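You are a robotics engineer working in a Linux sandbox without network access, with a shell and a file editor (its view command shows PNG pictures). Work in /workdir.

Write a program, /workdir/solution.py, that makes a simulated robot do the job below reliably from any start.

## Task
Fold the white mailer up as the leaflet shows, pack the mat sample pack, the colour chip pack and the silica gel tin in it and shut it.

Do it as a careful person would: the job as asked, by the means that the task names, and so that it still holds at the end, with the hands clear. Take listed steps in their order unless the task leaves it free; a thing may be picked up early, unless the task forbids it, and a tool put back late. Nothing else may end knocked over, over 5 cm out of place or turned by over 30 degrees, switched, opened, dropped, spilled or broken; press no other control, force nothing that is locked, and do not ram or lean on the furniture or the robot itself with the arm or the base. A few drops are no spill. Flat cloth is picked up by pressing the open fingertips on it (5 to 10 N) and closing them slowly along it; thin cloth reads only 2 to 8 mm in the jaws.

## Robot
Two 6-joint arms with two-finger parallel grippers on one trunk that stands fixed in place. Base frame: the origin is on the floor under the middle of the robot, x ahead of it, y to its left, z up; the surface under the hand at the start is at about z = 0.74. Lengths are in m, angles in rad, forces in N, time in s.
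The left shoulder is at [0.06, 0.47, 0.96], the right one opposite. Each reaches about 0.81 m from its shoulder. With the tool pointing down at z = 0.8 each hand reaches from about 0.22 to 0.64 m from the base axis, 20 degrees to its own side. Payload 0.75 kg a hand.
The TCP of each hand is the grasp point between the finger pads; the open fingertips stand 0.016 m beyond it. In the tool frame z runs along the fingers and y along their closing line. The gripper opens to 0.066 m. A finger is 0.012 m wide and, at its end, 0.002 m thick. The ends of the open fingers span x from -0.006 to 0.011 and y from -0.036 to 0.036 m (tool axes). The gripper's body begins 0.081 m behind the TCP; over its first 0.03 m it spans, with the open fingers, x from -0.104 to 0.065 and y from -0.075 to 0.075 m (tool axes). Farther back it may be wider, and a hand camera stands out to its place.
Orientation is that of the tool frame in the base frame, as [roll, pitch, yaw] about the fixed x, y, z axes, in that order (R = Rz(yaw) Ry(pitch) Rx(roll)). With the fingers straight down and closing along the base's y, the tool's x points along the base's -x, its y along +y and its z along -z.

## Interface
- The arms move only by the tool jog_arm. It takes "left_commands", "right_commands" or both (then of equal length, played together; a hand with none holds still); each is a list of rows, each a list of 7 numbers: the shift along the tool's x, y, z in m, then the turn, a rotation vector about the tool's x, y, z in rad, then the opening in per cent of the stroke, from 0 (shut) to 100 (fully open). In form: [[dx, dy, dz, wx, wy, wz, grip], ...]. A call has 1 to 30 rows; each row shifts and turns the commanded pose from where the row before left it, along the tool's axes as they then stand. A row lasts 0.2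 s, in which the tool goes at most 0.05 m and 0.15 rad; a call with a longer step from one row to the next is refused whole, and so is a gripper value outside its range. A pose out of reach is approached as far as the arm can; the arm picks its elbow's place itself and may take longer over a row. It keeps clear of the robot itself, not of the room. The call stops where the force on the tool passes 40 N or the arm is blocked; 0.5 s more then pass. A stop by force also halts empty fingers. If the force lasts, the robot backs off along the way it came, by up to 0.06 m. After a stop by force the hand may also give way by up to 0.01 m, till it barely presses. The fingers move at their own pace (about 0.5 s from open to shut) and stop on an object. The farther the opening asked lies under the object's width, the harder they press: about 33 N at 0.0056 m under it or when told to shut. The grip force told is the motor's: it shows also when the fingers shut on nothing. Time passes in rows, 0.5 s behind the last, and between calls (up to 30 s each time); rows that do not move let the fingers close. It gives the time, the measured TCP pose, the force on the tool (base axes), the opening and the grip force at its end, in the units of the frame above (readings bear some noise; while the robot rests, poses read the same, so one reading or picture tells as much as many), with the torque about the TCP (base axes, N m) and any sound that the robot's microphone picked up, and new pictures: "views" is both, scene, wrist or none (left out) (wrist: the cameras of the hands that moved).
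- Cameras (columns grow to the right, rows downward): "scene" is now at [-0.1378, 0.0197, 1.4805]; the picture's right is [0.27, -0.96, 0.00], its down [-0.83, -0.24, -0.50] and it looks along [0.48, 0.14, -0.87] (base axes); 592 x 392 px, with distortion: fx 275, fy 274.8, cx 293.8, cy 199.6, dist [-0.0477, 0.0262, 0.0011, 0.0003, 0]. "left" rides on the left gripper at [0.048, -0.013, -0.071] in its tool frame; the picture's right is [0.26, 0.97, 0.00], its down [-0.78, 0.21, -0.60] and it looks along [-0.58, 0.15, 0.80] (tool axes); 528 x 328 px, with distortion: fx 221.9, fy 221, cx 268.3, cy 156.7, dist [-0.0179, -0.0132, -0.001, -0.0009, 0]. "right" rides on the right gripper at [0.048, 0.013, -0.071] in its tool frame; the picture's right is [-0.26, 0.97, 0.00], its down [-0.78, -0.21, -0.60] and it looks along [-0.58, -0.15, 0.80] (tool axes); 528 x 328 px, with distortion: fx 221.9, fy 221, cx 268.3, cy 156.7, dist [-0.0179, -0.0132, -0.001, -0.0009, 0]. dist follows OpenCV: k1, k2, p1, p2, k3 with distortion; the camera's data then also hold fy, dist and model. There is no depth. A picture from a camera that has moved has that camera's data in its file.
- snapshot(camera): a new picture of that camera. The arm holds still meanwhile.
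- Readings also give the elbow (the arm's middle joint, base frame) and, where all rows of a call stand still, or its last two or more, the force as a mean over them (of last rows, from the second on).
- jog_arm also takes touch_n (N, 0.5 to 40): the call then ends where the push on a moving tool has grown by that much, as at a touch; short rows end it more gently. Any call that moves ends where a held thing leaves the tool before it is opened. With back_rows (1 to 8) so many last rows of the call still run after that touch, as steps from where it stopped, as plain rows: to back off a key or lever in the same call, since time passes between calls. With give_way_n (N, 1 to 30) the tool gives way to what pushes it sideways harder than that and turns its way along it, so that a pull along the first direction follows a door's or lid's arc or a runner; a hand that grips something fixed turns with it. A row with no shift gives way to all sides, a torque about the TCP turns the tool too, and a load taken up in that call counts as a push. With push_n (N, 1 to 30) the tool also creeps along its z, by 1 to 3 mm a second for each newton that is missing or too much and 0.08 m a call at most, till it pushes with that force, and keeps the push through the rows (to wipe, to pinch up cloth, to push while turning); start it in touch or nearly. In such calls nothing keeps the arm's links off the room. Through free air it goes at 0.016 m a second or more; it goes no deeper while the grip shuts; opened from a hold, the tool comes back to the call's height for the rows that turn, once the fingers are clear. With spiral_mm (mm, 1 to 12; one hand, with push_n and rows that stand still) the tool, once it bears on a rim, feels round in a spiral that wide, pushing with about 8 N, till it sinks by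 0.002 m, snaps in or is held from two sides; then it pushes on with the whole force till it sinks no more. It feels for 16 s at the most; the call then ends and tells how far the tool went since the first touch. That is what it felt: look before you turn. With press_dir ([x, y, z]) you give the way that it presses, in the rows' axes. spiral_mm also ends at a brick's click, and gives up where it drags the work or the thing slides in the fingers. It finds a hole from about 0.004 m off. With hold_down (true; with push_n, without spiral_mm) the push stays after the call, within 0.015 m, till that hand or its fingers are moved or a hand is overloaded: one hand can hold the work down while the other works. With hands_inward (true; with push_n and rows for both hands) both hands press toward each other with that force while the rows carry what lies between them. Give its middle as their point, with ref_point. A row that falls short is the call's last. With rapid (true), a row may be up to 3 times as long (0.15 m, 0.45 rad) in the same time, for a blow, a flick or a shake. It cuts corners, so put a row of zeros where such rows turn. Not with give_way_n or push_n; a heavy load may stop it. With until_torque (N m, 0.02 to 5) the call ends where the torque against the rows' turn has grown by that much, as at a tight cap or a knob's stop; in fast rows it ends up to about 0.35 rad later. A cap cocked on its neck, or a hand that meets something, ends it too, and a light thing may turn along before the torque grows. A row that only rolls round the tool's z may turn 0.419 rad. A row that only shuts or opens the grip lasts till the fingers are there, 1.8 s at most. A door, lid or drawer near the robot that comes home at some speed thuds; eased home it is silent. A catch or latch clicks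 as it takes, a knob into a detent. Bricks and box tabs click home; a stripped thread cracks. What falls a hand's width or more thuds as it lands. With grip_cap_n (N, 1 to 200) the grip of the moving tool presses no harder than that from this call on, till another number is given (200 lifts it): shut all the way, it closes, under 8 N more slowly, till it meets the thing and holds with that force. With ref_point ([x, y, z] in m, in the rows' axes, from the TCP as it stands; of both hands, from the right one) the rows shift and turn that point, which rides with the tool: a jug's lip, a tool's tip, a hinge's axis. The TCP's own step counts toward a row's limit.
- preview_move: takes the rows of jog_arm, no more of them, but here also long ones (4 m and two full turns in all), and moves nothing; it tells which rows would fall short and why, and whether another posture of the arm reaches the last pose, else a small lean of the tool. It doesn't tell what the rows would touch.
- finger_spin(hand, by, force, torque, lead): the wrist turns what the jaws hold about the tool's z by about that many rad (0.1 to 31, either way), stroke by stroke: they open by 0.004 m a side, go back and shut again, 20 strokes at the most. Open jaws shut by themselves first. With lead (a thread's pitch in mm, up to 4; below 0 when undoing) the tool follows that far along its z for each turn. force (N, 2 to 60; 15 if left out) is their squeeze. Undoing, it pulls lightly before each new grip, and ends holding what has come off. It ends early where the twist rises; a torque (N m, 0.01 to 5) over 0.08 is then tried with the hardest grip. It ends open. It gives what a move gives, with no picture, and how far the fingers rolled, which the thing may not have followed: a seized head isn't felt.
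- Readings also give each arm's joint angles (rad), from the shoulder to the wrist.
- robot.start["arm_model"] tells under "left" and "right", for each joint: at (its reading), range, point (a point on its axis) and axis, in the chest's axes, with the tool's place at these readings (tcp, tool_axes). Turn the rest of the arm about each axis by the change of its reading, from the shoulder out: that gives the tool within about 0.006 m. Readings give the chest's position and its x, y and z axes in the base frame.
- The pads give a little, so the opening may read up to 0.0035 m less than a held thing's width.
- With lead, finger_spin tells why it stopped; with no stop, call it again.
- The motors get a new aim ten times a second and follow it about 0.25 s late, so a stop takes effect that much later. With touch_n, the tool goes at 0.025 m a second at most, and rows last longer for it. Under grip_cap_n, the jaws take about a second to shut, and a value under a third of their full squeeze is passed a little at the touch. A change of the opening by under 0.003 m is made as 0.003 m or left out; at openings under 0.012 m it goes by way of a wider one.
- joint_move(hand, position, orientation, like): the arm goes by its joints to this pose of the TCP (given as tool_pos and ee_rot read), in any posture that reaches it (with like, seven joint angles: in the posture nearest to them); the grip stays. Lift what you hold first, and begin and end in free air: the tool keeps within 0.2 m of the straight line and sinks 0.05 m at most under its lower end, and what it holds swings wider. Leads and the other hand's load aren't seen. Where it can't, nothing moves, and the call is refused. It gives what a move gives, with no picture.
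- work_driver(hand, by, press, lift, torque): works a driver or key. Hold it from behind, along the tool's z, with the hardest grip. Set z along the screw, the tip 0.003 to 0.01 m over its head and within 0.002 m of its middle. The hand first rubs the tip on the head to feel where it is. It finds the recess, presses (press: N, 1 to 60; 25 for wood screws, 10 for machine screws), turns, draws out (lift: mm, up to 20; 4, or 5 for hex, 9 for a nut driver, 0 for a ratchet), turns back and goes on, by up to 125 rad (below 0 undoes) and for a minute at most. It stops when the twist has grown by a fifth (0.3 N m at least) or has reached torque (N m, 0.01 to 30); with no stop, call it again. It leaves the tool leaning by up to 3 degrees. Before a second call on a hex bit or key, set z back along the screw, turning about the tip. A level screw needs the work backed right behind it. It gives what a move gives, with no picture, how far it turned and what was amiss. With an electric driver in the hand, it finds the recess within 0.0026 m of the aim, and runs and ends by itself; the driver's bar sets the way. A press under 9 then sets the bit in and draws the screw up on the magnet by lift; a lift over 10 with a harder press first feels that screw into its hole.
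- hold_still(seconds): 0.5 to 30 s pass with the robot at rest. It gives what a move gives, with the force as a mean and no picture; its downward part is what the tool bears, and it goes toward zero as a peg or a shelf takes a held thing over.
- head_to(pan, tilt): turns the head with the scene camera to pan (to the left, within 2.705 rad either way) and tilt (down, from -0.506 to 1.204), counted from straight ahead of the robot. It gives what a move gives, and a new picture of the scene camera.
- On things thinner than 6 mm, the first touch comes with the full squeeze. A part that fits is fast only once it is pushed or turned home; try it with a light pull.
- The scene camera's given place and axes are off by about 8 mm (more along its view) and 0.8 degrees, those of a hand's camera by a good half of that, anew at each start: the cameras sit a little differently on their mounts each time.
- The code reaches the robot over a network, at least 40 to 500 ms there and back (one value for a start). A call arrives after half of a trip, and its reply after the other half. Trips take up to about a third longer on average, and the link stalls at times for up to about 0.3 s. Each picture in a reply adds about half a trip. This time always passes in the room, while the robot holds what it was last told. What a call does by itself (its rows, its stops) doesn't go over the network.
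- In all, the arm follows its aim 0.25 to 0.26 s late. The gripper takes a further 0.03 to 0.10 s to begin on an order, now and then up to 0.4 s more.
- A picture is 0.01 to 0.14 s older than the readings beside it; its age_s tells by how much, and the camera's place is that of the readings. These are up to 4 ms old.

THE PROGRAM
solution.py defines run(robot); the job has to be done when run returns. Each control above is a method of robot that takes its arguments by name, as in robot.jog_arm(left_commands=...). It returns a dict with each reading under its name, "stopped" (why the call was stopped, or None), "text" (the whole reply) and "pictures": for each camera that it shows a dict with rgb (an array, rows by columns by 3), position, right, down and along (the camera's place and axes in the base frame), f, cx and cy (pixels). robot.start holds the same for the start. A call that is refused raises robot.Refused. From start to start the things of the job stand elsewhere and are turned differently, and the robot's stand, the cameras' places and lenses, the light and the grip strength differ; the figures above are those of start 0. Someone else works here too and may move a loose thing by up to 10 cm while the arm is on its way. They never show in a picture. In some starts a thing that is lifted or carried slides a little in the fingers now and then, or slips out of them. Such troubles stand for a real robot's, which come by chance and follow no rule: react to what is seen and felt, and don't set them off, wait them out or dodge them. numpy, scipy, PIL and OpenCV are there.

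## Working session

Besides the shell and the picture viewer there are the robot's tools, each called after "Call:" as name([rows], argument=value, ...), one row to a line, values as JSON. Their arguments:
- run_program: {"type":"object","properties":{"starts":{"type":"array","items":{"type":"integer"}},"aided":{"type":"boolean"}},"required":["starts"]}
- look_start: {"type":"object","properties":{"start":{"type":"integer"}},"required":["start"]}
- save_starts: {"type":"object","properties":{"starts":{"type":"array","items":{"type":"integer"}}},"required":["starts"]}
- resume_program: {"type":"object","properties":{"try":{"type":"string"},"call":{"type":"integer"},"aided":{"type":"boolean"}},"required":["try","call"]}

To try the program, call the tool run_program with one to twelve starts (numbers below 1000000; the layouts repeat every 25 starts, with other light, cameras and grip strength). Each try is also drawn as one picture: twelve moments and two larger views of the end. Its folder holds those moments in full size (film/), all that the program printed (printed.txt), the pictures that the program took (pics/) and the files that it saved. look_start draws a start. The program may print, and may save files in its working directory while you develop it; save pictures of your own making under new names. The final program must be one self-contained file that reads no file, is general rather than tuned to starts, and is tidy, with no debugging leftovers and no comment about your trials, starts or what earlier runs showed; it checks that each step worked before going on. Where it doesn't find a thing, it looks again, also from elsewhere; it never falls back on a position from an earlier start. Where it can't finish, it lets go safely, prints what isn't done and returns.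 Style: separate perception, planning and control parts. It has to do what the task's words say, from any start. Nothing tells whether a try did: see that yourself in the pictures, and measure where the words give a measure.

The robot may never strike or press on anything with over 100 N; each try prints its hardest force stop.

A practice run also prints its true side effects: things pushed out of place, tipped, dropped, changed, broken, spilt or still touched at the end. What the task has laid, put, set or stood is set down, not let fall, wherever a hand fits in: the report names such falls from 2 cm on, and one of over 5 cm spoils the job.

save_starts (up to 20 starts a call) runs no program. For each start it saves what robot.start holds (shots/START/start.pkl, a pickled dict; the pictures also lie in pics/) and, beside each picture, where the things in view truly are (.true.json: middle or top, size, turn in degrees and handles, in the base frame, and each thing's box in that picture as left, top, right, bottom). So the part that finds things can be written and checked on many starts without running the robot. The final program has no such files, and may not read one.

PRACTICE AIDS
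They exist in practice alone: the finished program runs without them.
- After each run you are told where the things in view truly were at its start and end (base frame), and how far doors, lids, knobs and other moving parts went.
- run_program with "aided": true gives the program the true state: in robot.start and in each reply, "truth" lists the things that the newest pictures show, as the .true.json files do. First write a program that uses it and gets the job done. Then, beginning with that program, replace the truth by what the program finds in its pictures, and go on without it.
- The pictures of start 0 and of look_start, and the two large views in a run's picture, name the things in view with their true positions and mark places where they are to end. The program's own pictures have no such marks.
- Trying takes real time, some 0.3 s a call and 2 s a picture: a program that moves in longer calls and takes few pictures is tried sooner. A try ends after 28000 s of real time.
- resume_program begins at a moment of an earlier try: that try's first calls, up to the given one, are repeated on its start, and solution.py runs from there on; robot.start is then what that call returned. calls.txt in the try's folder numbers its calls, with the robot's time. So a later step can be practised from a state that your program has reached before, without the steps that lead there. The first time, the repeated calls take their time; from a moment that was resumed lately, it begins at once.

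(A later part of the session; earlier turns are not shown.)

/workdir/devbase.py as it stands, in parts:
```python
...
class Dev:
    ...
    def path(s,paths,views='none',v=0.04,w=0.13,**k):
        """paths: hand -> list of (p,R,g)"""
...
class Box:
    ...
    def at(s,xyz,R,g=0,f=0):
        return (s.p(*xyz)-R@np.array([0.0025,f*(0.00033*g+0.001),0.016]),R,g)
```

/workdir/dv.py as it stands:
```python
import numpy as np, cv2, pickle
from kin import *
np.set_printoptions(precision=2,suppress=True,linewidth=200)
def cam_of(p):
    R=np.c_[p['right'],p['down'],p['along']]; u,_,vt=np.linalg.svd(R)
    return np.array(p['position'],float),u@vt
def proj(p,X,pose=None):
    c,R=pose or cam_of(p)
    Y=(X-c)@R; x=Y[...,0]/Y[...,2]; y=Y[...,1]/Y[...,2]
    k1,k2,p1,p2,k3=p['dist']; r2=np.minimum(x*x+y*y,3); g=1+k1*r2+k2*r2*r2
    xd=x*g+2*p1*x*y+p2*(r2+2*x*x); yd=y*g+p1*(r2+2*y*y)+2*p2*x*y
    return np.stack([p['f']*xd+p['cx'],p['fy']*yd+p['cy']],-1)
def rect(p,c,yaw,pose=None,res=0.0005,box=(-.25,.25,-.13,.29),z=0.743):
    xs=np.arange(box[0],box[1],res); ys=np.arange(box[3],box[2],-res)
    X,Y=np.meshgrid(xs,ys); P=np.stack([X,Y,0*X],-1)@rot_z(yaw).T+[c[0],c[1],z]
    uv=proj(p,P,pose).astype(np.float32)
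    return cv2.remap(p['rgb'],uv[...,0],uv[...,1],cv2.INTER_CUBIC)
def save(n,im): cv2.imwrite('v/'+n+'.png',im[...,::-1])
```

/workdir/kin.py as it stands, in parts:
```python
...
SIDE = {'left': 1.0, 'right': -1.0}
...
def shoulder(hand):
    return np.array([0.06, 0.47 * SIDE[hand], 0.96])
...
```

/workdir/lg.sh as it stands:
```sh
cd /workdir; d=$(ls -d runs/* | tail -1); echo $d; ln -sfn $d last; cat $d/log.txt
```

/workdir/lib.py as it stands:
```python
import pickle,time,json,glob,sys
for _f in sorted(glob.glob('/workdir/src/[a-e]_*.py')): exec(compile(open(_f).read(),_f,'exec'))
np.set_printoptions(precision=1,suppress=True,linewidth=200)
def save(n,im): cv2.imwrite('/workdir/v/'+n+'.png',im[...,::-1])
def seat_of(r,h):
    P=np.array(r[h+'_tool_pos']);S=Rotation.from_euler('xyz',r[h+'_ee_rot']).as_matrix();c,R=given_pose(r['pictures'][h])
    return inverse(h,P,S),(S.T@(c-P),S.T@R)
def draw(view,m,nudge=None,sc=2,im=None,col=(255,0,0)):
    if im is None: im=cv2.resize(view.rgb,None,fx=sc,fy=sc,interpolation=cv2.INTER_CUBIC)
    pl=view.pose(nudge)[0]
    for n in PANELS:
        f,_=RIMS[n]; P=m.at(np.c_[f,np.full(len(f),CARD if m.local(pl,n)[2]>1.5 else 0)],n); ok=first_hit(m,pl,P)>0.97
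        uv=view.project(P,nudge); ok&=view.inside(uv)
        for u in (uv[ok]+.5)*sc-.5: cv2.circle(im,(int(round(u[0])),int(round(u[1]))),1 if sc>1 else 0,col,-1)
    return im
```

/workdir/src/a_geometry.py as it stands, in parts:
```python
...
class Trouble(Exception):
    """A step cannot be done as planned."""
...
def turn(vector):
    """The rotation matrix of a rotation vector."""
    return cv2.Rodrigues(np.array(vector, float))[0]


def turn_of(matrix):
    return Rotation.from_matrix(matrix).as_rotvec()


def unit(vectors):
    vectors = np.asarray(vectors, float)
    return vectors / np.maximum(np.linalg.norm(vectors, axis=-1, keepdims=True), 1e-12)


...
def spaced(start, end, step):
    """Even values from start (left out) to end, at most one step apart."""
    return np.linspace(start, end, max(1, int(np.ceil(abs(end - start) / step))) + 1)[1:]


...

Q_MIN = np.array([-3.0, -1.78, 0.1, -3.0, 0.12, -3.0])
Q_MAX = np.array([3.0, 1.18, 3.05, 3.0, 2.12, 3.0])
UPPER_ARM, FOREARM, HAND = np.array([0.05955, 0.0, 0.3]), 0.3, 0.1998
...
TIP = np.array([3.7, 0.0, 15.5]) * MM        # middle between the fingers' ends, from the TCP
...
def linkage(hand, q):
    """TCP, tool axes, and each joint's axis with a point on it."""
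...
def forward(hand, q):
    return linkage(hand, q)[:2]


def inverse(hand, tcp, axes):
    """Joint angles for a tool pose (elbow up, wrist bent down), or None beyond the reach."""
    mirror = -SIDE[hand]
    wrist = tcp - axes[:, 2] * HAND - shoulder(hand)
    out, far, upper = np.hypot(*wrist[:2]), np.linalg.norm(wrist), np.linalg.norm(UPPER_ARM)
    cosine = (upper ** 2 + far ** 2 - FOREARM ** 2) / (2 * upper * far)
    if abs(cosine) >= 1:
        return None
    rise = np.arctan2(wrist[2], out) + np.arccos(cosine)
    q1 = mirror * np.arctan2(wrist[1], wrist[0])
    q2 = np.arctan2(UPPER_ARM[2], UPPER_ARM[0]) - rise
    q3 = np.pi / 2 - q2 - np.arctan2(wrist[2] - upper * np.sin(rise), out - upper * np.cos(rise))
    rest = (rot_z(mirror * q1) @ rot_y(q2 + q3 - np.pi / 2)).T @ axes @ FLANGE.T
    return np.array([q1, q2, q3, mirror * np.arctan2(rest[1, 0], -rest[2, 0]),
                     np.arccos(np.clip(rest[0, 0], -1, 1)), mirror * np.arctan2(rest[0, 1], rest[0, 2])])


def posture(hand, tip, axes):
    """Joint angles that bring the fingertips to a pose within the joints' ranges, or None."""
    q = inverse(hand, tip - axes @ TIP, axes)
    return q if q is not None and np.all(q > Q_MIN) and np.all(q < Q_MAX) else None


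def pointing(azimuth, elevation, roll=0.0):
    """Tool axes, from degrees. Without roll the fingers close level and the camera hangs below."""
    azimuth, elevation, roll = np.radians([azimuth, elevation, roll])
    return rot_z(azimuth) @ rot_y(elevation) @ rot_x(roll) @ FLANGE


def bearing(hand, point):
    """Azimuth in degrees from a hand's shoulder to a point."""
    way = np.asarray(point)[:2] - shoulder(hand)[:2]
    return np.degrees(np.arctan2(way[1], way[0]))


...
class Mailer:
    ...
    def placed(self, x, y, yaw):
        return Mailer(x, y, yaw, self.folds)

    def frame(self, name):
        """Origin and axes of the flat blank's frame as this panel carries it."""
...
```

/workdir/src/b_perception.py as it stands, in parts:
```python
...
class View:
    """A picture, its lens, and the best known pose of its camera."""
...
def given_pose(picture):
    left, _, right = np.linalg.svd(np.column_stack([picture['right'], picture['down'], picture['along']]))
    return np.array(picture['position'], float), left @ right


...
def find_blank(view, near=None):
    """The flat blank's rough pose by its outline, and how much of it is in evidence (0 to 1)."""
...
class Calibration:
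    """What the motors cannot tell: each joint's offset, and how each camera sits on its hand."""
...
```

```bash
cd /workdir && cat > src/c_control.py <<'E'


# ======================================================================================
# Control
# ======================================================================================

SAG = np.array([0, 2.55, 2.6, 12, 4, 20]) * 1e-3          # rad per N m of the arm's own weight
GIVE = np.array([13, 4, 6, 27, 10, 100]) * 1e-3           # rad per N m of a push
STICK = np.array([2, 15, 7, 3.5, 3.5, 3]) * 1e-3          # rad by which friction holds a joint back


def weight_torques(hand, q):
    _, tool, axes, points = linkage(hand, q)
    base, elbow, wrist = points[0], points[2], points[3]
    masses = np.array([0.79, 0.32, 0.41, 0.115, 0.65])
    centres = np.array([base + 0.72 * (elbow - base), elbow + 0.35 * (wrist - elbow),
                        elbow + 0.85 * (wrist - elbow), wrist + 0.047 * tool[:, 2],
                        wrist + 0.1 * tool[:, 2] - 0.015 * tool[:, 0]])
    moments = np.cross(centres[None] - points[:, None], -9.81 * UP) * masses[None, :, None]
    return np.sum(np.einsum('jmk,jk->jm', moments, axes) * np.triu(np.ones((6, 5)), -1), 1)


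class Goal:
    """Where the fingertips are to be, how far apart (None: as they are), and how they push."""

    def __init__(self, tip, axes, opening=None, push=(0.0, 0.0, 0.0)):
        self.tip, self.axes = np.array(tip, float), axes
        self.opening, self.push = opening, np.array(push, float)

    def but(self, shift=(0.0, 0.0, 0.0), **changes):
        values = dict(tip=self.tip + shift, axes=self.axes, opening=self.opening, push=self.push)
        return Goal(**(values | changes))


class Arm:
    """One arm's state, and the commands that make up for its sag, friction and offsets."""

    def __init__(self, hand, calibration):
        self.hand, self.calibration = hand, calibration
        self.goal = self.command = self.aim = None
        self.drag, self.trim = np.zeros(6), np.zeros(6)

    def read(self, reply):
        self.tcp = np.array(reply[self.hand + '_tool_pos'], float)
        self.tool = Rotation.from_euler('xyz', reply[self.hand + '_ee_rot']).as_matrix()
        self.opening, self.force = reply[self.hand + '_opening'], np.array(reply[self.hand + '_contact_force'])
        coarse, fine = np.delete(reply[self.hand + '_joint angles'], 2), inverse(self.hand, self.tcp, self.tool)
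        self.q = fine if fine is not None and np.abs(fine - coarse).max() < 0.012 else coarse

    @property
    def joints(self):
        return self.q + self.calibration.offsets[self.hand]

    @property
    def pose(self):
        """The fingertips' measured place and the tool's axes."""
        tcp, axes = forward(self.hand, self.joints)
        return tcp + axes @ TIP, axes

    def seat(self, picture):
        """The camera's given pose in the tool frame."""
        place, axes = given_pose(picture)
        return self.tool.T @ (place - self.tcp), self.tool.T @ axes

    def solve(self, goal):
        q = posture(self.hand, goal.tip, goal.axes)
        if q is None:
            raise Trouble(f'the {self.hand} hand does not reach {np.round(goal.tip, 3)}')
        return q

    def order(self, q, push):
        """The joint command that brings the arm from its last aim to rest at q, pushing so."""
        self.drag = np.clip(self.drag + (q - self.aim) / 0.002, -1, 1)
        self.aim = q
        tcp, tool, axes, points = linkage(self.hand, q)
        torques = np.cross(axes, tcp + tool @ TIP - points) @ push
        self.drag = np.clip(self.drag + torques * GIVE / 0.02 * np.abs(push).any(), -1, 1)
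        return (q - self.calibration.offsets[self.hand] - SAG * weight_torques(self.hand, q)
                + STICK * self.drag + GIVE * torques + self.trim)

    def rows_to(self, goal):
        """The jog rows to a near goal: one, unless making up for friction lengthens the step."""
        place, axes = forward(self.hand, self.order(self.solve(goal), goal.push))
        self.goal = goal
        return place, axes
E
cat > t.py <<'E'
from lib import *
import importlib
def grav(h,q):
    p,R,ax,pt=linkage(h,q); s,e,w=pt[0],pt[2],pt[3]
    ms=[(0.79,s+.72*(e-s),1),(0.32,e+.35*(w-e),2),(0.41,e+.85*(w-e),3),(0.115,w+R[:,2]*.047,4),(0.65,w+R[:,2]*.10-R[:,0]*0.015,5)]
    return np.array([sum(m*np.cross(c-pt[j],[0,0,-9.81])@ax[j] for m,c,k in ms if k>=j) for j in range(6)])
q=np.array([.5,.2,1.5,.4,1.,.7]); print(grav('left',q)*100,weight_torques('left',q)*100)
# refit the servo model with all data
for j in range(6):
  A=[];y=[]
  for st in (7,8,15):
    for d in pickle.load(open(f'cal{st}.pkl','rb')):
        dq=d['q']-d['q1']
        if abs(dq[j])<0.006: continue
        A.append([grav(d['h'],d['q'])[j],-np.sign(dq[j]),1, -np.sign(dq[j])*abs(grav(d['h'],d['q'])[j])]);y.append((d['q']-d['qc'])[j]*1000)
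  A=np.array(A);y=np.array(y)
  for k in (2,3,4):
    x=np.linalg.lstsq(A[:,:k],y,rcond=None)[0]; print(j,len(y),np.round(x,2).tolist(),np.std(y-A[:,:k]@x).round(2),end=' | ')
  print()
E
python t.py
```

```text
[  0.  632.9 394.  -15.3  32.7   5.2] [  0.  632.9 394.  -15.3  32.7   5.2]
0 176 [0.0, 2.14] 1.75 | 0 176 [0.0, 2.15, 0.12] 1.75 | 0 176 [0.0, 2.15, 0.12, 0.0] 1.75 | 
1 164 [2.52, 15.48] 4.58 | 1 164 [2.24, 15.47, 2.25] 4.57 | 1 164 [2.2, 8.35, 2.61, 0.89] 4.46 | 
2 204 [2.56, 8.63] 6.12 | 2 204 [3.92, 8.62, -4.59] 6.11 | 2 204 [3.95, 13.59, -4.7, -1.48] 6.1 | 
3 203 [10.1, 4.02] 4.25 | 3 203 [9.37, 4.04, -0.48] 4.24 | 3 203 [9.35, 4.02, -0.48, 0.16] 4.24 | 
4 200 [3.06, 4.26] 4.97 | 4 200 [4.75, 4.23, -0.51] 4.96 | 4 200 [5.13, 4.53, -0.5, -2.62] 4.96 | 
5 205 [25.33, 3.63] 5.15 | 5 205 [24.91, 3.63, 0.03] 5.15 | 5 205 [27.38, 3.06, 0.01, 26.89] 5.13 | 
```

```bash
cd /workdir && python - <<'E'
s=open('src/c_control.py').read()
a=s.index('    def rows_to(self, goal):')
s=s[:a]+'''    def row_to(self, goal):
        """The jog row to a near goal. What exceeds a row's limits is left to the next one."""
        place, axes = forward(self.hand, self.order(self.solve(goal), goal.push))
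        shift, twist = self.command[1].T @ (place - self.command[0]), turn_of(self.command[1].T @ axes)
        share = min(1.0, 0.049 / (np.linalg.norm(shift) + 1e-9), 0.148 / (np.linalg.norm(twist) + 1e-9))
        shift, twist = shift * share, twist * share
        self.command = self.command[0] + self.command[1] @ shift, self.command[1] @ turn(twist)
        self.goal = goal
        return [*map(float, shift), *map(float, twist), float(np.clip(100 * goal.opening / STROKE, 0, 100))]


def between(start, end, share):
    return Goal(start.tip + share * (end.tip - start.tip),
                start.axes @ turn(share * turn_of(start.axes.T @ end.axes)),
                end.opening, start.push + share * (end.push - start.push))


class Hands:
    """Moves the two arms in true coordinates and takes the pictures."""

    def __init__(self, robot):
        self.robot, self.calibration = robot, Calibration()
        self.arms = {hand: Arm(hand, self.calibration) for hand in SIDE}
        self.heard = ''
        self.take(robot.start)

    def take(self, reply):
        if 'left_tool_pos' in reply:
            for arm in self.arms.values():
                arm.read(reply)
        self.heard += reply.get('text', '')
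        return reply

    def call(self, control, **arguments):
        try:
            return self.take(getattr(self.robot, control)(**arguments))
        except self.robot.Refused as refusal:
            raise Trouble(f'{control} was refused: {refusal}') from None

    def jump(self, hand, goal):
        """Go through free air by the joints; this also makes the commanded pose known."""
        arm = self.arms[hand]
        arm.aim, arm.trim = arm.joints, np.zeros(6)
        q = arm.order(arm.solve(goal), goal.push)
        place, axes = forward(hand, q)
        self.call('joint_move', hand=hand, position=place.tolist(), like=np.insert(q, 2, 0.0).tolist(),
                  orientation=Rotation.from_matrix(axes).as_euler('xyz').tolist())
        arm.command, arm.goal = (place, axes), goal.but(opening=arm.goal.opening if arm.goal else STROKE)

    def move(self, paths, pace=0.025, **options):
        """Follow lists of goals on straight lines, both hands in step; pace is in metres a row."""
        last = {hand: self.arms[hand].goal for hand in paths}
        steps = {hand: [] for hand in paths}
        for index in range(max(map(len, paths.values()))):
            ends = {hand: path[min(index, len(path) - 1)] for hand, path in paths.items()}
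            ends = {hand: end.but(opening=last[hand].opening) if end.opening is None else end
                    for hand, end in ends.items()}
            length = max(max(np.linalg.norm(end.tip - last[hand].tip) / pace,
                             np.linalg.norm(turn_of(last[hand].axes.T @ end.axes)) / min(0.11, 8 * pace),
                             np.linalg.norm(end.push - last[hand].push) / 4) for hand, end in ends.items())
            for hand, end in ends.items():
                steps[hand] += [between(last[hand], end, share) for share in spaced(0, 1, 1 / max(length, 1))]
            last = ends
        for hand, goals in steps.items():
            postures = [self.arms[hand].aim] + [self.arms[hand].solve(goal) for goal in goals]
            if np.abs(np.diff(postures, axis=0)).max() > 0.9:
                raise Trouble(f'the {hand} wrist would have to turn over')
        rows = {hand: [self.arms[hand].row_to(goal) for goal in goals] for hand, goals in steps.items()}
        for first in range(0, len(next(iter(rows.values()))), 30):
            reply = self.call('jog_arm', **{hand + '_commands': rows[hand][first:first + 30] for hand in rows},
                              **options)
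            if reply['stopped'] or 'approached as far' in reply['text']:
                for hand in rows:
                    self.arms[hand].command = None
                raise Trouble(f'a move ended early: {reply["stopped"] or "out of reach"}')

    def go(self, hand, *goals, **options):
        self.move({hand: list(goals)}, **options)

    def picture(self, camera):
        return self.call('snapshot', camera=camera)['pictures'][camera]

    def look(self, hand):
        arm, picture = self.arms[hand], self.picture(hand)
        return self.calibration.view(hand, picture, arm.q, arm.seat(picture))

    def look_from_head(self, pan, tilt):
        return View(self.call('head_to', pan=pan, tilt=tilt)['pictures']['scene'])
'''
open('src/c_control.py','w').write(s)
E
cat > src/d_planning.py <<'E'


# ======================================================================================
# Planning
# ======================================================================================

def parked(hand):
    return Goal([0.27, 0.42 * SIDE[hand], 0.98], pointing(-25 * SIDE[hand], 85))


def viewpoint(hand, target, swing, elevation, roll, distance):
    """A goal from which the hand's camera looks at a target, or as near to it as is in reach."""
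    side = SIDE[hand]
    axes = pointing(bearing(hand, target) + swing * side, elevation, roll * side)
    eye = target - distance * axes @ [-0.577, 0.153 * side, 0.802]
    tip = eye + axes @ (TIP - [0.048, -0.013 * side, -0.071])
    tip[2] = max(tip[2], TABLE + 0.09)
    for _ in range(20):
        q = posture(hand, tip, axes)
        if q is not None and q[2] > 0.45 and q[4] > 0.25:
            return Goal(tip, axes)
        tip[:2] += 0.015 * unit(shoulder(hand)[:2] - tip[:2])
    return None
E
cat > src/e_job.py <<'E'


# ======================================================================================
# The job
# ======================================================================================

class Job:
    def __init__(self, robot):
        self.hands = Hands(robot)
        self.arms = self.hands.arms
        self.box = None

    # ------------------------------------------------------------------------ getting ready

    def park(self):
        for hand in SIDE:
            self.hands.jump(hand, parked(hand))

    def find_flat_blank(self):
        for pan, tilt in ((0.0, 0.98), (0.35, 0.9), (-0.35, 0.9), (0.0, 0.7)):
            view = self.hands.look_from_head(pan, tilt)
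            blank, score = find_blank(view)
            if score > 0.6:
                self.box = Fit([view], blank, doubt=(10 * MM, 0.06), widths=(4, 3, 2.5)).mailer
                return
        raise Trouble('the flat mailer is not to be seen')

    def calibrate(self):
        """Learn the arms' errors from pictures of the flat blank in various postures."""
        outlooks = ((0, 88, 0, 0.27), (-25, 62, 90, 0.24), (20, 60, 140, 0.25), (25, 62, -90, 0.24),
                    (-20, 60, -140, 0.25), (-35, 72, 0, 0.26), (0, 75, 60, 0.26), (0, 75, -60, 0.26))
        for hand, arm in self.arms.items():
            used = 0
            for outlook in outlooks:
                goal = viewpoint(hand, self.box.at([0, 50, 0]), *outlook)
                if goal is None or used == 6:
                    continue
                self.hands.jump(hand, goal)
                picture = self.hands.picture(hand)
                blank = self.hands.calibration.add(hand, picture, arm.q, arm.seat(picture), arm.opening, self.box)
                if blank is not None:
                    self.box, used = blank, used + 1
            self.hands.jump(hand, parked(hand))
            if used < 3:
                raise Trouble(f'the {hand} camera does not make out the blank')
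E
cat > dev.py <<'E'


# ---------------------------------------------------------------- development harness
import pickle, os, time, traceback
np.set_printoptions(precision=1, suppress=True, linewidth=220)
_f = open('log.txt', 'w')
def log(*a): print(*a, file=_f, flush=True)
TN={'front wall':'front','back wall':'back','lid':'lid','tuck flap':'tuck'}
for _w,_m in (('left','-'),('right','+')):
    for _a,_b in (('outer wall','outer'),('wall top','top'),('inner wall','inner'),('front ear','front ear'),('back ear','back ear'),('lid wing','wing')): TN[f'{_w} {_a}']=_b+_m
def true_folds(r): return {TN[t['name'][13:]]:t['now'] for t in r.get('truth') or [] if t['name'][13:] in TN and 'now' in t}
def tru(r,only=None):
    o=[f"box {np.array(t['centre'])*1000} {t['yaw']:.0f} t{t['tilt']}" for t in r.get('truth') or [] if t['name']=='white mailer']
    return ' '.join(o+sorted(f"{k.replace(' ear','E')}={v:.0f}" for k,v in true_folds(r).items() if abs(v)>0.7 and (only is None or any(k.startswith(x) for x in only))))
class Proxy:
    def __init__(s,robot,n=0): s.robot=robot; s.n=n; s.start=robot.start; s.Refused=robot.Refused; s.last=robot.start; s.pic=None
    def __getattr__(s,name):
        def f(**k):
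            r=getattr(s.robot,name)(**k); s.n+=1; s.last=r
            if r.get('pictures'): s.pic=r
            ex=[l[:200] for l in r['text'].split('\n') if l and not l.startswith(('clock','left_','right_','chest','head','left joints','right joints','stops so'))]
            if ex and name!='snapshot': log('   !',s.n,*ex)
            return r
        return f
def keep(J,view,tag=''):
    """store a view with the truth for offline work"""
    pickle.dump(dict(picture=view.picture,place=view.place,axes=view.axes,doubt=view.doubt,truth=J.hands.robot.last.get('truth'),box=(J.box.x,J.box.y,J.box.yaw,J.box.folds) if J.box else None,
        arms={h:(a.pose,a.opening) for h,a in J.arms.items()}),open(f'view{J.hands.robot.n:03d}{tag}.pkl','wb'))
def err(J,h):
    a=J.arms[h]; p,R=a.pose; return f"{h[0]} e{J.box.axes.T@(p-a.goal.tip)*1000} F{J.box.axes.T@a.force}"
def flat(o):
    if isinstance(o,dict): return {k:flat(v) for k,v in o.items()}
    if type(o) in (list,tuple): return type(o)(flat(v) for v in o)
    if type(o).__name__ in ('Goal','Mailer','Pack'): return ('OBJ',type(o).__name__,flat(o.__dict__))
    return o
def unflat(o):
    if isinstance(o,dict): return {k:unflat(v) for k,v in o.items()}
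    if type(o) is tuple and len(o)==3 and isinstance(o[0],str) and o[0]=='OBJ':
        x=object.__new__(globals()[o[1]]); x.__dict__.update(unflat(o[2])); return x
    if type(o) in (list,tuple): return type(o)(unflat(v) for v in o)
    return o
def mark(J,name):
    n=J.hands.robot.n
    pickle.dump(flat(dict(n=n,job={k:v for k,v in J.__dict__.items() if k not in('hands','arms')},cal=J.hands.calibration.__dict__,arms={h:{k:v for k,v in a.__dict__.items() if k!='calibration'} for h,a in J.arms.items()})),open(f'mark_{name}.pkl','wb'))
    log('== mark',name,n)
def run(robot):
    t0=time.time(); P=Proxy(robot); J=Job(P)
    if RESUME:
        s=unflat(pickle.load(open('/workdir/runs/'+RESUME,'rb'))); P.n=s['n']; J.__dict__.update(s['job']); J.hands.calibration.__dict__.update(s['cal'])
        for h,a in J.arms.items(): a.__dict__.update(s['arms'][h])
    try: exp(J)
    except Exception: log(traceback.format_exc()[-900:])
    log('calls',P.n,'time',round(time.time()-t0))
RESUME=None
E
cat > mk.sh <<'E'
cd /workdir; cat src/[a-e]_*.py dev.py "$@" > solution.py; python -m pyflakes solution.py 2>/dev/null | grep -v 'imported but\|redefinition' ; python -c "import ast;ast.parse(open('solution.py').read())"
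E
cat > exp.py <<'E'
def exp(J):
    H=J.hands
    J.park(); J.find_flat_blank(); log(J.box.origin*1000,np.degrees(J.box.yaw)); J.calibrate()
    H.picture('scene'); log(J.box.origin*1000,np.degrees(J.box.yaw),tru(H.robot.last),len(H.calibration.sightings))
    mark(J,'cal')
    B=J.box
    G={h:Goal(B.at([-120*SIDE[h],0,CARD]),pointing(-60*SIDE[h],58),0.0) for h in SIDE}
    for h in SIDE: H.jump(h,G[h].but([0,0,0.08])); log(err(J,h))
    for dz in (0.03,0.008):
        H.move({h:[G[h].but([0,0,dz])] for h in SIDE},pace=0.012); log(dz,*[err(J,h) for h in SIDE])
    for d in ([0.02,0,0.008],[0,0,0.008],[0,0.02,0.008],[0,0,0.008],[0,0,0.03],[0,0,0.008],[0,0,0.003],[0,0,0]):
        H.move({h:[G[h].but(d)] for h in SIDE},pace=0.005); log(np.array(d)*1000,*[err(J,h) for h in SIDE])
    for F in (3,6,10,6):
        H.move({h:[G[h].but(push=[0,0,-F])] for h in SIDE}); H.picture('scene'); log(F,*[err(J,h) for h in SIDE],tru(H.robot.last))
    B2=B.placed(B.x+0.03,B.y-0.04,B.yaw+np.radians(20))
    H.move({h:[G[h].but(tip=B2.at([-120*SIDE[h],0,CARD]),push=[0,0,-6])] for h in SIDE},pace=0.008); H.picture('scene'); log(*[err(J,h) for h in SIDE],tru(H.robot.last),B2.origin*1000,np.degrees(B2.yaw))
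    H.move({h:[J.arms[h].goal.but(push=[0,0,0]),J.arms[h].goal.but([0,0,0.05],push=[0,0,0])] for h in SIDE}); H.picture('scene'); log(*[err(J,h) for h in SIDE],tru(H.robot.last))
E
sh mk.sh exp.py; mv calib?.py devbase.py fit0.py kin.py dv.py cal*.pkl old/ 2>/dev/null
```

```text
(no output)
```

Call:
run_program(starts=[7], aided=true)

```text
start 7: the program ran to its end; ended at 64 s after 33 calls; force stops 0; side effects: none; picture: runs/009_start7/film.png
truly, at the start (base frame, m): white mailer middle [0.354, 0.041, 0.741], turned -92.0 degrees; mat sample pack middle [0.621, -0.254, 0.748], turned 118.0 degrees; white mailer inside top [0.358, 0.041, 0.743], turned -92.0 degrees; colour chip pack middle [0.417, 0.331, 0.748], turned -97.0 degrees; silica gel tin middle [0.554, 0.305, 0.748], turned -56.0 degrees; white mailer left inner wall middle [0.36, 0.237, 0.741], turned to 0.0 degrees (shut 90.0, open 0.0); white mailer right front ear middle [0.269, -0.075, 0.741], turned to -0.0 degrees (shut 90.0, open 0.0); white mailer right outer wall middle [0.351, -0.088, 0.741], turned to -0.0 degrees (shut 90.0, open 0.0); white mailer left wall top middle [0.359, 0.204, 0.741], turned to 0.0 degrees (shut 90.0, open 0.0); white mailer right wall top middle [0.35, -0.122, 0.741], turned to 0.0 degrees (shut 90.0, open 0.0); white mailer right inner wall middle [0.349, -0.155, 0.741], turned to 0.0 degrees (shut 90.0, open 0.0); white mailer front wall middle [0.272, 0.043, 0.741], turned to -0.0 degrees (shut 90.0, open 0.0); white mailer left back ear middle [0.439, 0.156, 0.741], turned to 0.0 degrees (shut 90.0, open 0.0); white mailer left outer wall middle [0.358, 0.17, 0.741], turned to -0.0 degrees (shut 90.0, open 0.0); white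 mailer left lid wing middle [0.522, 0.145, 0.741], turned to 0.0 degrees (shut 90.0, open 0.0); white mailer right back ear middle [0.433, -0.079, 0.741], turned to 0.0 degrees (shut 90.0, open 0.0)
truly, at the end (base frame, m): white mailer middle [0.354, 0.041, 0.741], turned -92.0 degrees; mat sample pack middle [0.621, -0.254, 0.748], turned 118.0 degrees; white mailer inside top [0.358, 0.041, 0.743], turned -92.0 degrees; colour chip pack middle [0.417, 0.331, 0.748], turned -97.0 degrees; silica gel tin middle [0.554, 0.305, 0.748], turned -56.0 degrees; white mailer left outer wall middle [0.358, 0.17, 0.741], turned to -0.0 degrees (shut 90.0, open 0.0); white mailer right outer wall middle [0.351, -0.088, 0.741], turned to -0.0 degrees (shut 90.0, open 0.0); white mailer left wall top middle [0.359, 0.204, 0.741], turned to 0.0 degrees (shut 90.0, open 0.0); white mailer right wall top middle [0.35, -0.122, 0.741], turned to 0.0 degrees (shut 90.0, open 0.0); white mailer left inner wall middle [0.36, 0.237, 0.741], turned to 0.0 degrees (shut 90.0, open 0.0); white mailer right front ear middle [0.269, -0.075, 0.741], turned to -0.0 degrees (shut 90.0, open 0.0); white mailer left front ear middle [0.276, 0.161, 0.741], turned to -0.0 degrees (shut 90.0, open 0.0); white mailer right inner wall middle [0.349, -0.155, 0.741], turned to 0.0 degrees (shut 90.0, open 0.0); white mailer left back ear middle [0.439, 0.156, 0.741], turned to 0.0 degrees (shut 90.0, open 0.0); white mailer right back ear middle [0.433, -0.079, 0.741], turned to 0.0 degrees (shut 90.0, open 0.0); white mailer front wall middle [0.272, 0.043, 0.741], turned to -0.0 degrees (shut 90.0, open 0.0)
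truly, parts that move: white mailer left inner wall turns from 90 (shut) to 0 (open) degrees: 0 at the start, 0 to 0 on the way, 0 at the end; white mailer right front ear turns from 90 (shut) to 0 (open) degrees: -0 at the start, -0 to -0 on the way, -0 at the end; white mailer right outer wall turns from 90 (shut) to 0 (open) degrees: -0 at the start, -0 to -0 on the way, -0 at the end; white mailer left wall top turns from 90 (shut) to 0 (open) degrees: 0 at the start, 0 to 0 on the way, 0 at the end; white mailer right wall top turns from 90 (shut) to 0 (open) degrees: 0 at the start, 0 to 0 on the way, 0 at the end; white mailer right inner wall turns from 90 (shut) to 0 (open) degrees: 0 at the start, 0 to 0 on the way, 0 at the end; white mailer front wall turns from 90 (shut) to 0 (open) degrees: -0 at the start, -0 to -0 on the way, -0 at the end; white mailer left back ear turns from 90 (shut) to 0 (open) degrees: 0 at the start, 0 to 0 on the way, 0 at the end
```

```bash
cd /workdir && sh lg.sh
```

```text
runs/009_start7
[354.6  37.2 740. ] -91.8557046104995
[354.9  38.4 740. ] -91.98985964836916 box [354.  41. 741.] -92 t0 12
== mark cal 30
l e[-0.8  0.7 -1.3] F[-2.1 -2.   0.6]
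r e[ 0.  -1.7 -1.7] F[ 3.5 -2.6  1.7]
0.03 l e[-1.3 -1.3 -2.7] F[-1.2  1.1  1.7] r e[-0.3 -1.2 -1.7] F[-0.4 -0.2  1.3]
Traceback (most recent call last):
  File "solution.py", line 828, in run
    try: exp(J)
         ~~~^^^
  File "solution.py", line 841, in exp
    H.move({h:[G[h].but([0,0,dz])] for h in SIDE},pace=0.012); log(dz,*[err(J,h) for h in SIDE])
    ~~~~~~^^^^^^^^^^^^^^^^^^^^^^^^^^^^^^^^^^^^^^^^^^^^^^^^^^^
  File "solution.py", line 686, in move
    postures = [self.arms[hand].aim] + [self.arms[hand].solve(goal) for goal in goals]
                                        ~~~~~~~~~~~~~~~~~~~~~^^^^^^
  File "solution.py", line 609, in solve
    raise Trouble(f'the {self.hand} hand does not reach {np.round(goal.tip, 3)}')
<run_path>.Trouble: the right hand does not reach [ 0.4 -0.1  0.8]

calls 33 time 37
```

```bash
cd /workdir && python - <<'E'
s=open('src/a_geometry.py').read()
s=s.replace("Q_MIN = np.array([-3.0, -1.78, 0.1, -3.0, 0.12, -3.0])","Q_MIN = np.array([-3.0, -1.78, 0.1, -2.95, -1.75, -2.95])").replace("Q_MAX = np.array([3.0, 1.18, 3.05, 3.0, 2.12, 3.0])","Q_MAX = np.array([3.0, 1.18, 3.05, 2.95, 2.12, 2.95])")
s=s.replace('''def inverse(hand, tcp, axes):
    """Joint angles for a tool pose (elbow up, wrist bent down), or None beyond the reach."""''','''def inverse(hand, tcp, axes, bend=1):
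    """Joint angles for a tool pose, or None beyond the reach; bend is the sign of the wrist's bend."""''')
s=s.replace('''    return np.array([q1, q2, q3, mirror * np.arctan2(rest[1, 0], -rest[2, 0]),
                     np.arccos(np.clip(rest[0, 0], -1, 1)), mirror * np.arctan2(rest[0, 1], rest[0, 2])])''','''    return np.array([q1, q2, q3, mirror * np.arctan2(bend * rest[1, 0], -bend * rest[2, 0]),
                     bend * np.arccos(np.clip(rest[0, 0], -1, 1)),
                     mirror * np.arctan2(bend * rest[0, 1], bend * rest[0, 2])])''')
s=s.replace('''def posture(hand, tip, axes):
    """Joint angles that bring the fingertips to a pose within the joints' ranges, or None."""
    q = inverse(hand, tip - axes @ TIP, axes)
    return q if q is not None and np.all(q > Q_MIN) and np.all(q < Q_MAX) else None''','''def posture(hand, tip, axes, bend=1):
    """Joint angles for a pose of the fingertips, within range and with the wrist not straight, or None."""
    q = inverse(hand, tip - axes @ TIP, axes, bend)
    return q if q is not None and np.all(q > Q_MIN) and np.all(q < Q_MAX) and abs(q[4]) > 0.13 else None''')
open('src/a_geometry.py','w').write(s)
s=open('src/c_control.py').read()
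s=s.replace('''        coarse, fine = np.delete(reply[self.hand + '_joint angles'], 2), inverse(self.hand, self.tcp, self.tool)
''','''        coarse = np.delete(reply[self.hand + '_joint angles'], 2)
        fine = inverse(self.hand, self.tcp, self.tool, np.copysign(1, coarse[4]))
''').replace("q = posture(self.hand, goal.tip, goal.axes)","q = posture(self.hand, goal.tip, goal.axes, self.bend)").replace("self.drag, self.trim = np.zeros(6), np.zeros(6)\n","self.drag, self.trim, self.bend = np.zeros(6), np.zeros(6), 1\n")
s=s.replace('''    def jump(self, hand, goal):
        """Go through free air by the joints; this also makes the commanded pose known."""
        arm = self.arms[hand]
        arm.aim, arm.trim = arm.joints, np.zeros(6)
''','''    def jump(self, hand, goal, *onward):
        """Go through free air by the joints, into a posture that suits the goals after it.

        This also makes the commanded pose known.
        """
        arm = self.arms[hand]
        arm.aim, arm.trim, arm.bend = arm.joints, np.zeros(6), choose_bend(hand, [goal, *onward])[0]
''')
s=s.replace('''class Hands:''','''def choose_bend(hand, goals):
    """The wrist's bend with which a path can be followed, and the room that it leaves to the limits."""
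    steps = goals[:1] + [between(a, b, share) for a, b in zip(goals, goals[1:]) for share in spaced(
        0, 1, 1 / max(1, np.linalg.norm(b.tip - a.tip) / 0.02, np.linalg.norm(turn_of(a.axes.T @ b.axes)) / 0.08))]
    best = (1, -1.0)
    for bend in (1, -1):
        qs = [posture(hand, step.tip, step.axes, bend) for step in steps]
        if all(q is not None for q in qs) and np.abs(np.diff(qs, axis=0)).max(initial=0) < 0.9:
            qs = np.array(qs)
            room = min(np.min(qs - Q_MIN), np.min(Q_MAX - qs), np.abs(qs[:, 4]).min()) + 0.001 * bend
            best = max(best, (bend, room), key=lambda option: option[1])
    return best


class Hands:''')
open('src/c_control.py','w').write(s)
s=open('exp.py').read()
s=s.replace("""    J.park(); J.find_flat_blank(); log(J.box.origin*1000,np.degrees(J.box.yaw)); J.calibrate()
    H.picture('scene'); log(J.box.origin*1000,np.degrees(J.box.yaw),tru(H.robot.last),len(H.calibration.sightings))
    mark(J,'cal')
""","    for a in J.arms.values(): a.bend=1\n").replace("pointing(-60*SIDE[h],58)","pointing(-85*SIDE[h],60)").replace("H.jump(h,G[h].but([0,0,0.08]))","H.jump(h,G[h].but([0,0,0.08]),G[h])")
open('exp.py','w').write("RESUME='009_start7/mark_cal.pkl'\n"+s)
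E
cat > dry.py <<'E'
# dry run of solution.py's exp with a perfect robot: python dry.py
import os,sys,pickle; os.makedirs('/tmp/dry',exist_ok=True); os.chdir('/tmp/dry')
G={}; exec(compile(open('/workdir/solution.py').read(),'solution.py','exec'),G); np=G['np']; Rot=G['Rotation']
class Fake:
    class Refused(Exception): pass
    def __init__(s):
        s.d=pickle.load(open('/workdir/shots/7/start.pkl','rb')); s.d['text']=''; s.start=s.d; s.J=None
    def __getattr__(s,n):
        def f(**k):
            r=dict(s.d)
            if n in('jog_arm','joint_move'): r['pictures']={}
            return r
        return f
G['DRY']=True; G['run'](Fake()); t=open('log.txt').read().split('\n'); print('\n'.join(t[-int(sys.argv[1]) if len(sys.argv)>1 else -8:]))
E
sh mk.sh exp.py; python dry.py
```

```text
3 l e[-216.7  101.9  235.8] F[-0.3 -0.3  0.4] r e[-11.4 -71.7 296.2] F[ 0.2 -0.5  0.2] 
6 l e[-216.7  101.9  235.8] F[-0.3 -0.3  0.4] r e[-11.4 -71.7 296.2] F[ 0.2 -0.5  0.2] 
10 l e[-216.7  101.9  235.8] F[-0.3 -0.3  0.4] r e[-11.4 -71.7 296.2] F[ 0.2 -0.5  0.2] 
6 l e[-216.7  101.9  235.8] F[-0.3 -0.3  0.4] r e[-11.4 -71.7 296.2] F[ 0.2 -0.5  0.2] 
l e[-262.9  111.6  235.8] F[-0.3 -0.3  0.4] r e[ -43.1 -144.1  296.2] F[ 0.2 -0.5  0.2]  [384.9  -1.6 740. ] -71.98985964836915
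l e[-262.9  111.6  185.8] F[-0.3 -0.3  0.4] r e[ -43.1 -144.1  246.2] F[ 0.2 -0.5  0.2] 
calls 54 time 0
```

Call:
resume_program(try="009_start7", call=30, aided=true)

```text
start 7: the program ran to its end; ended at 87 s after 24 calls; force stops 0; side effects: none; picture: runs/010_start7/film.png
truly, at the start (base frame, m): white mailer middle [0.354, 0.041, 0.741], turned -92.0 degrees; mat sample pack middle [0.621, -0.254, 0.748], turned 118.0 degrees; white mailer inside top [0.358, 0.041, 0.743], turned -92.0 degrees; colour chip pack middle [0.417, 0.331, 0.748], turned -97.0 degrees; silica gel tin middle [0.554, 0.305, 0.748], turned -56.0 degrees; white mailer left inner wall middle [0.36, 0.237, 0.741], turned to 0.0 degrees (shut 90.0, open 0.0); white mailer right front ear middle [0.269, -0.075, 0.741], turned to -0.0 degrees (shut 90.0, open 0.0); white mailer right outer wall middle [0.351, -0.088, 0.741], turned to -0.0 degrees (shut 90.0, open 0.0); white mailer left wall top middle [0.359, 0.204, 0.741], turned to 0.0 degrees (shut 90.0, open 0.0); white mailer right wall top middle [0.35, -0.122, 0.741], turned to 0.0 degrees (shut 90.0, open 0.0); white mailer right inner wall middle [0.349, -0.155, 0.741], turned to 0.0 degrees (shut 90.0, open 0.0); white mailer front wall middle [0.272, 0.043, 0.741], turned to -0.0 degrees (shut 90.0, open 0.0); white mailer left back ear middle [0.439, 0.156, 0.741], turned to 0.0 degrees (shut 90.0, open 0.0); white mailer left outer wall middle [0.358, 0.17, 0.741], turned to -0.0 degrees (shut 90.0, open 0.0); white mailer left lid wing middle [0.522, 0.145, 0.741], turned to 0.0 degrees (shut 90.0, open 0.0); white mailer right back ear middle [0.433, -0.079, 0.741], turned to 0.0 degrees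 (shut 90.0, open 0.0)
truly, at the end (base frame, m): white mailer middle [0.382, 0.014, 0.742], turned -78.0 degrees; white mailer inside top [0.386, 0.015, 0.743], turned -78.0 degrees; colour chip pack middle [0.417, 0.331, 0.748], turned -97.0 degrees; silica gel tin middle [0.554, 0.305, 0.748], turned -56.0 degrees; white mailer right outer wall middle [0.409, -0.112, 0.742], turned to 0.0 degrees (shut 90.0, open 0.0); white mailer left outer wall middle [0.355, 0.14, 0.742], turned to 0.1 degrees (shut 90.0, open 0.0); white mailer right wall top middle [0.416, -0.145, 0.742], turned to 0.6 degrees (shut 90.0, open 0.0); white mailer left wall top middle [0.348, 0.173, 0.742], turned to 1.0 degrees (shut 90.0, open 0.0); white mailer right inner wall middle [0.423, -0.178, 0.742], turned to 0.0 degrees (shut 90.0, open 0.0); white mailer left front ear middle [0.278, 0.112, 0.742], turned to 0.1 degrees (shut 90.0, open 0.0); white mailer right back ear middle [0.487, -0.084, 0.742], turned to 0.1 degrees (shut 90.0, open 0.0); white mailer left inner wall middle [0.341, 0.206, 0.742], turned to -0.0 degrees (shut 90.0, open 0.0); white mailer right front ear middle [0.327, -0.118, 0.742], turned to 0.1 degrees (shut 90.0, open 0.0); white mailer left back ear middle [0.437, 0.146, 0.742], turned to 0.0 degrees (shut 90.0, open 0.0); white mailer front wall middle [0.301, -0.003, 0.742], turned to 0.1 degrees (shut 90.0, open 0.0); white mailer back wall middle [0.464, 0.031, 0.741], turned to 0.0 degrees (shut 90.0, open 0.0)
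truly, parts that move: white mailer left inner wall turns from 90 (shut) to 0 (open) degrees: 0 at the start, 0 to 0 on the way, -0 at the end; white mailer right front ear turns from 90 (shut) to 0 (open) degrees: -0 at the start, -0 to 0.1 on the way, 0.1 at the end; white mailer right outer wall turns from 90 (shut) to 0 (open) degrees: -0 at the start, -0 to -0 on the way, 0 at the end; white mailer left wall top turns from 90 (shut) to 0 (open) degrees: 0 at the start, 0 to 1.3 on the way, 1 at the end; white mailer right wall top turns from 90 (shut) to 0 (open) degrees: 0 at the start, 0 to 0.6 on the way, 0.6 at the end; white mailer right inner wall turns from 90 (shut) to 0 (open) degrees: 0 at the start, 0 to 0 on the way, 0 at the end; white mailer front wall turns from 90 (shut) to 0 (open) degrees: -0 at the start, -0 to 0.1 on the way, 0.1 at the end; white mailer left back ear turns from 90 (shut) to 0 (open) degrees: 0 at the start, 0 to 0 on the way, 0 at the end
```

```bash
cd /workdir && sh lg.sh
```

```text
runs/010_start7
l e[-0.1  0.3 -1.3] F[-1.2 -2.1  1. ]
r e[-0.1 -1.6 -1.5] F[ 3.3 -3.3  1.3]
0.03 l e[-1.  -1.2 -1.7] F[0.1 0.1 2.1] r e[-1.  -0.6 -0.5] F[-0.6  1.2  1.2]
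0.008 l e[-0.6 -0.7 -1.7] F[-0.3 -1.   2.4] r e[ 0.4 -1.2 -1.8] F[ 0.3 -2.   2.5]
[20.  0.  8.] l e[ 0.4 -1.  -0.9] F[-0.8 -2.8  0.6] r e[ 0.6 -0.4 -1.4] F[ 3.  -2.6  1.6]
[0. 0. 8.] l e[0.5 0.1 0.9] F[ 1.   2.8 -3.2] r e[-1.4  0.8  0.6] F[-1.8  3.5 -3.2]
[ 0. 20.  8.] l e[ 1.1 -0.9  1.3] F[ 2.1  2.5 -3.7] r e[ 0.4 -0.4 -0.5] F[ 2.9 -2.5  1.5]
[0. 0. 8.] l e[-0.9 -0.7 -1.1] F[-1.6 -2.8  1.2] r e[-1.5  1.2  1.4] F[-4.6  3.  -1.8]
[ 0.  0. 30.] l e[-0.1  0.9  0.8] F[ 1.2  2.8 -2.9] r e[ 1.2 -0.3 -0.2] F[-1.3  2.3 -1.7]
[0. 0. 8.] l e[ 0.7 -0.4 -0.9] F[-1.  -2.2  2.4] r e[ 2.3 -0.9 -2.8] F[ 2.7 -2.1  2.3]
[0. 0. 3.] l e[ 1.  -0.2  0.5] F[-2.2 -1.9  4. ] r e[0.4 0.2 0.2] F[ 4.4 -3.3  6.6]
[0 0 0] l e[1.7 0.7 3.2] F[-5.4 -5.1 12.2] r e[-0.3  1.   2.9] F[ 5.4 -4.8 10.2]
3 l e[2.  1.1 2.9] F[-5.8 -6.3 17.9] r e[-2.1  2.6  3. ] F[ 3.  -2.  10.6] box [355.  41. 741.] -92 t0
6 l e[2.  1.1 2.9] F[-2.1 -2.8 18.6] r e[-2.1  2.5  2.7] F[ 2.5 -1.3 15.5] box [355.  41. 741.] -92 t0
10 l e[2.1 1.  3. ] F[ 0.1 -1.3 25. ] r e[-2.   2.6  2.6] F[-6.5  4.  13.6] box [355.  41. 741.] -92 t0
6 l e[2.1 1.1 3. ] F[ 0.5  1.4 18.3] r e[-2.   2.5  2.6] F[-1.3  1.  14.1] box [355.  41. 741.] -92 t0
l e[-13.2  16.8   3.2] F[-9.3  0.4 16.5] r e[-13.9 -18.2   3.5] F[ 0.7 -8.2 16.1] box [382.  19. 741.] -81 t0 top-=1 [384.9  -1.6 740. ] -71.98985964836915
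l e[ 1.8 -2.6  0. ] F[ 1.   0.  -3.6] r e[ 2.  -0.3 -1.4] F[-0.5  0.4 -2.6] box [382.  14. 742.] -78 t0 top-=1
calls 54 time 11
```

```bash
cd /workdir && ls last/film last/pics | head -40; python -c "
from PIL import Image
import glob
f=sorted(glob.glob('last/film/*'));print([Image.open(x).size for x in f][:3],Image.open('last/film.png').size)"
```

```text
last/film:
00_0s.png
01_14s.png
02_22s.png
03_34s.png
04_47s.png
05_58s.png
06_64s.png
07_75s.png
08_79s.png
09_82s.png
10_85s.png
11_87s.png

last/pics:
039_scene.json
039_scene.png
056_scene.json
056_scene.png
058_scene.json
058_scene.png
060_scene.json
060_scene.png
062_scene.json
062_scene.png
064_scene.json
064_scene.png
066_scene.json
066_scene.png
[(640, 400), (640, 400), (640, 400)] (1280, 1000)
```

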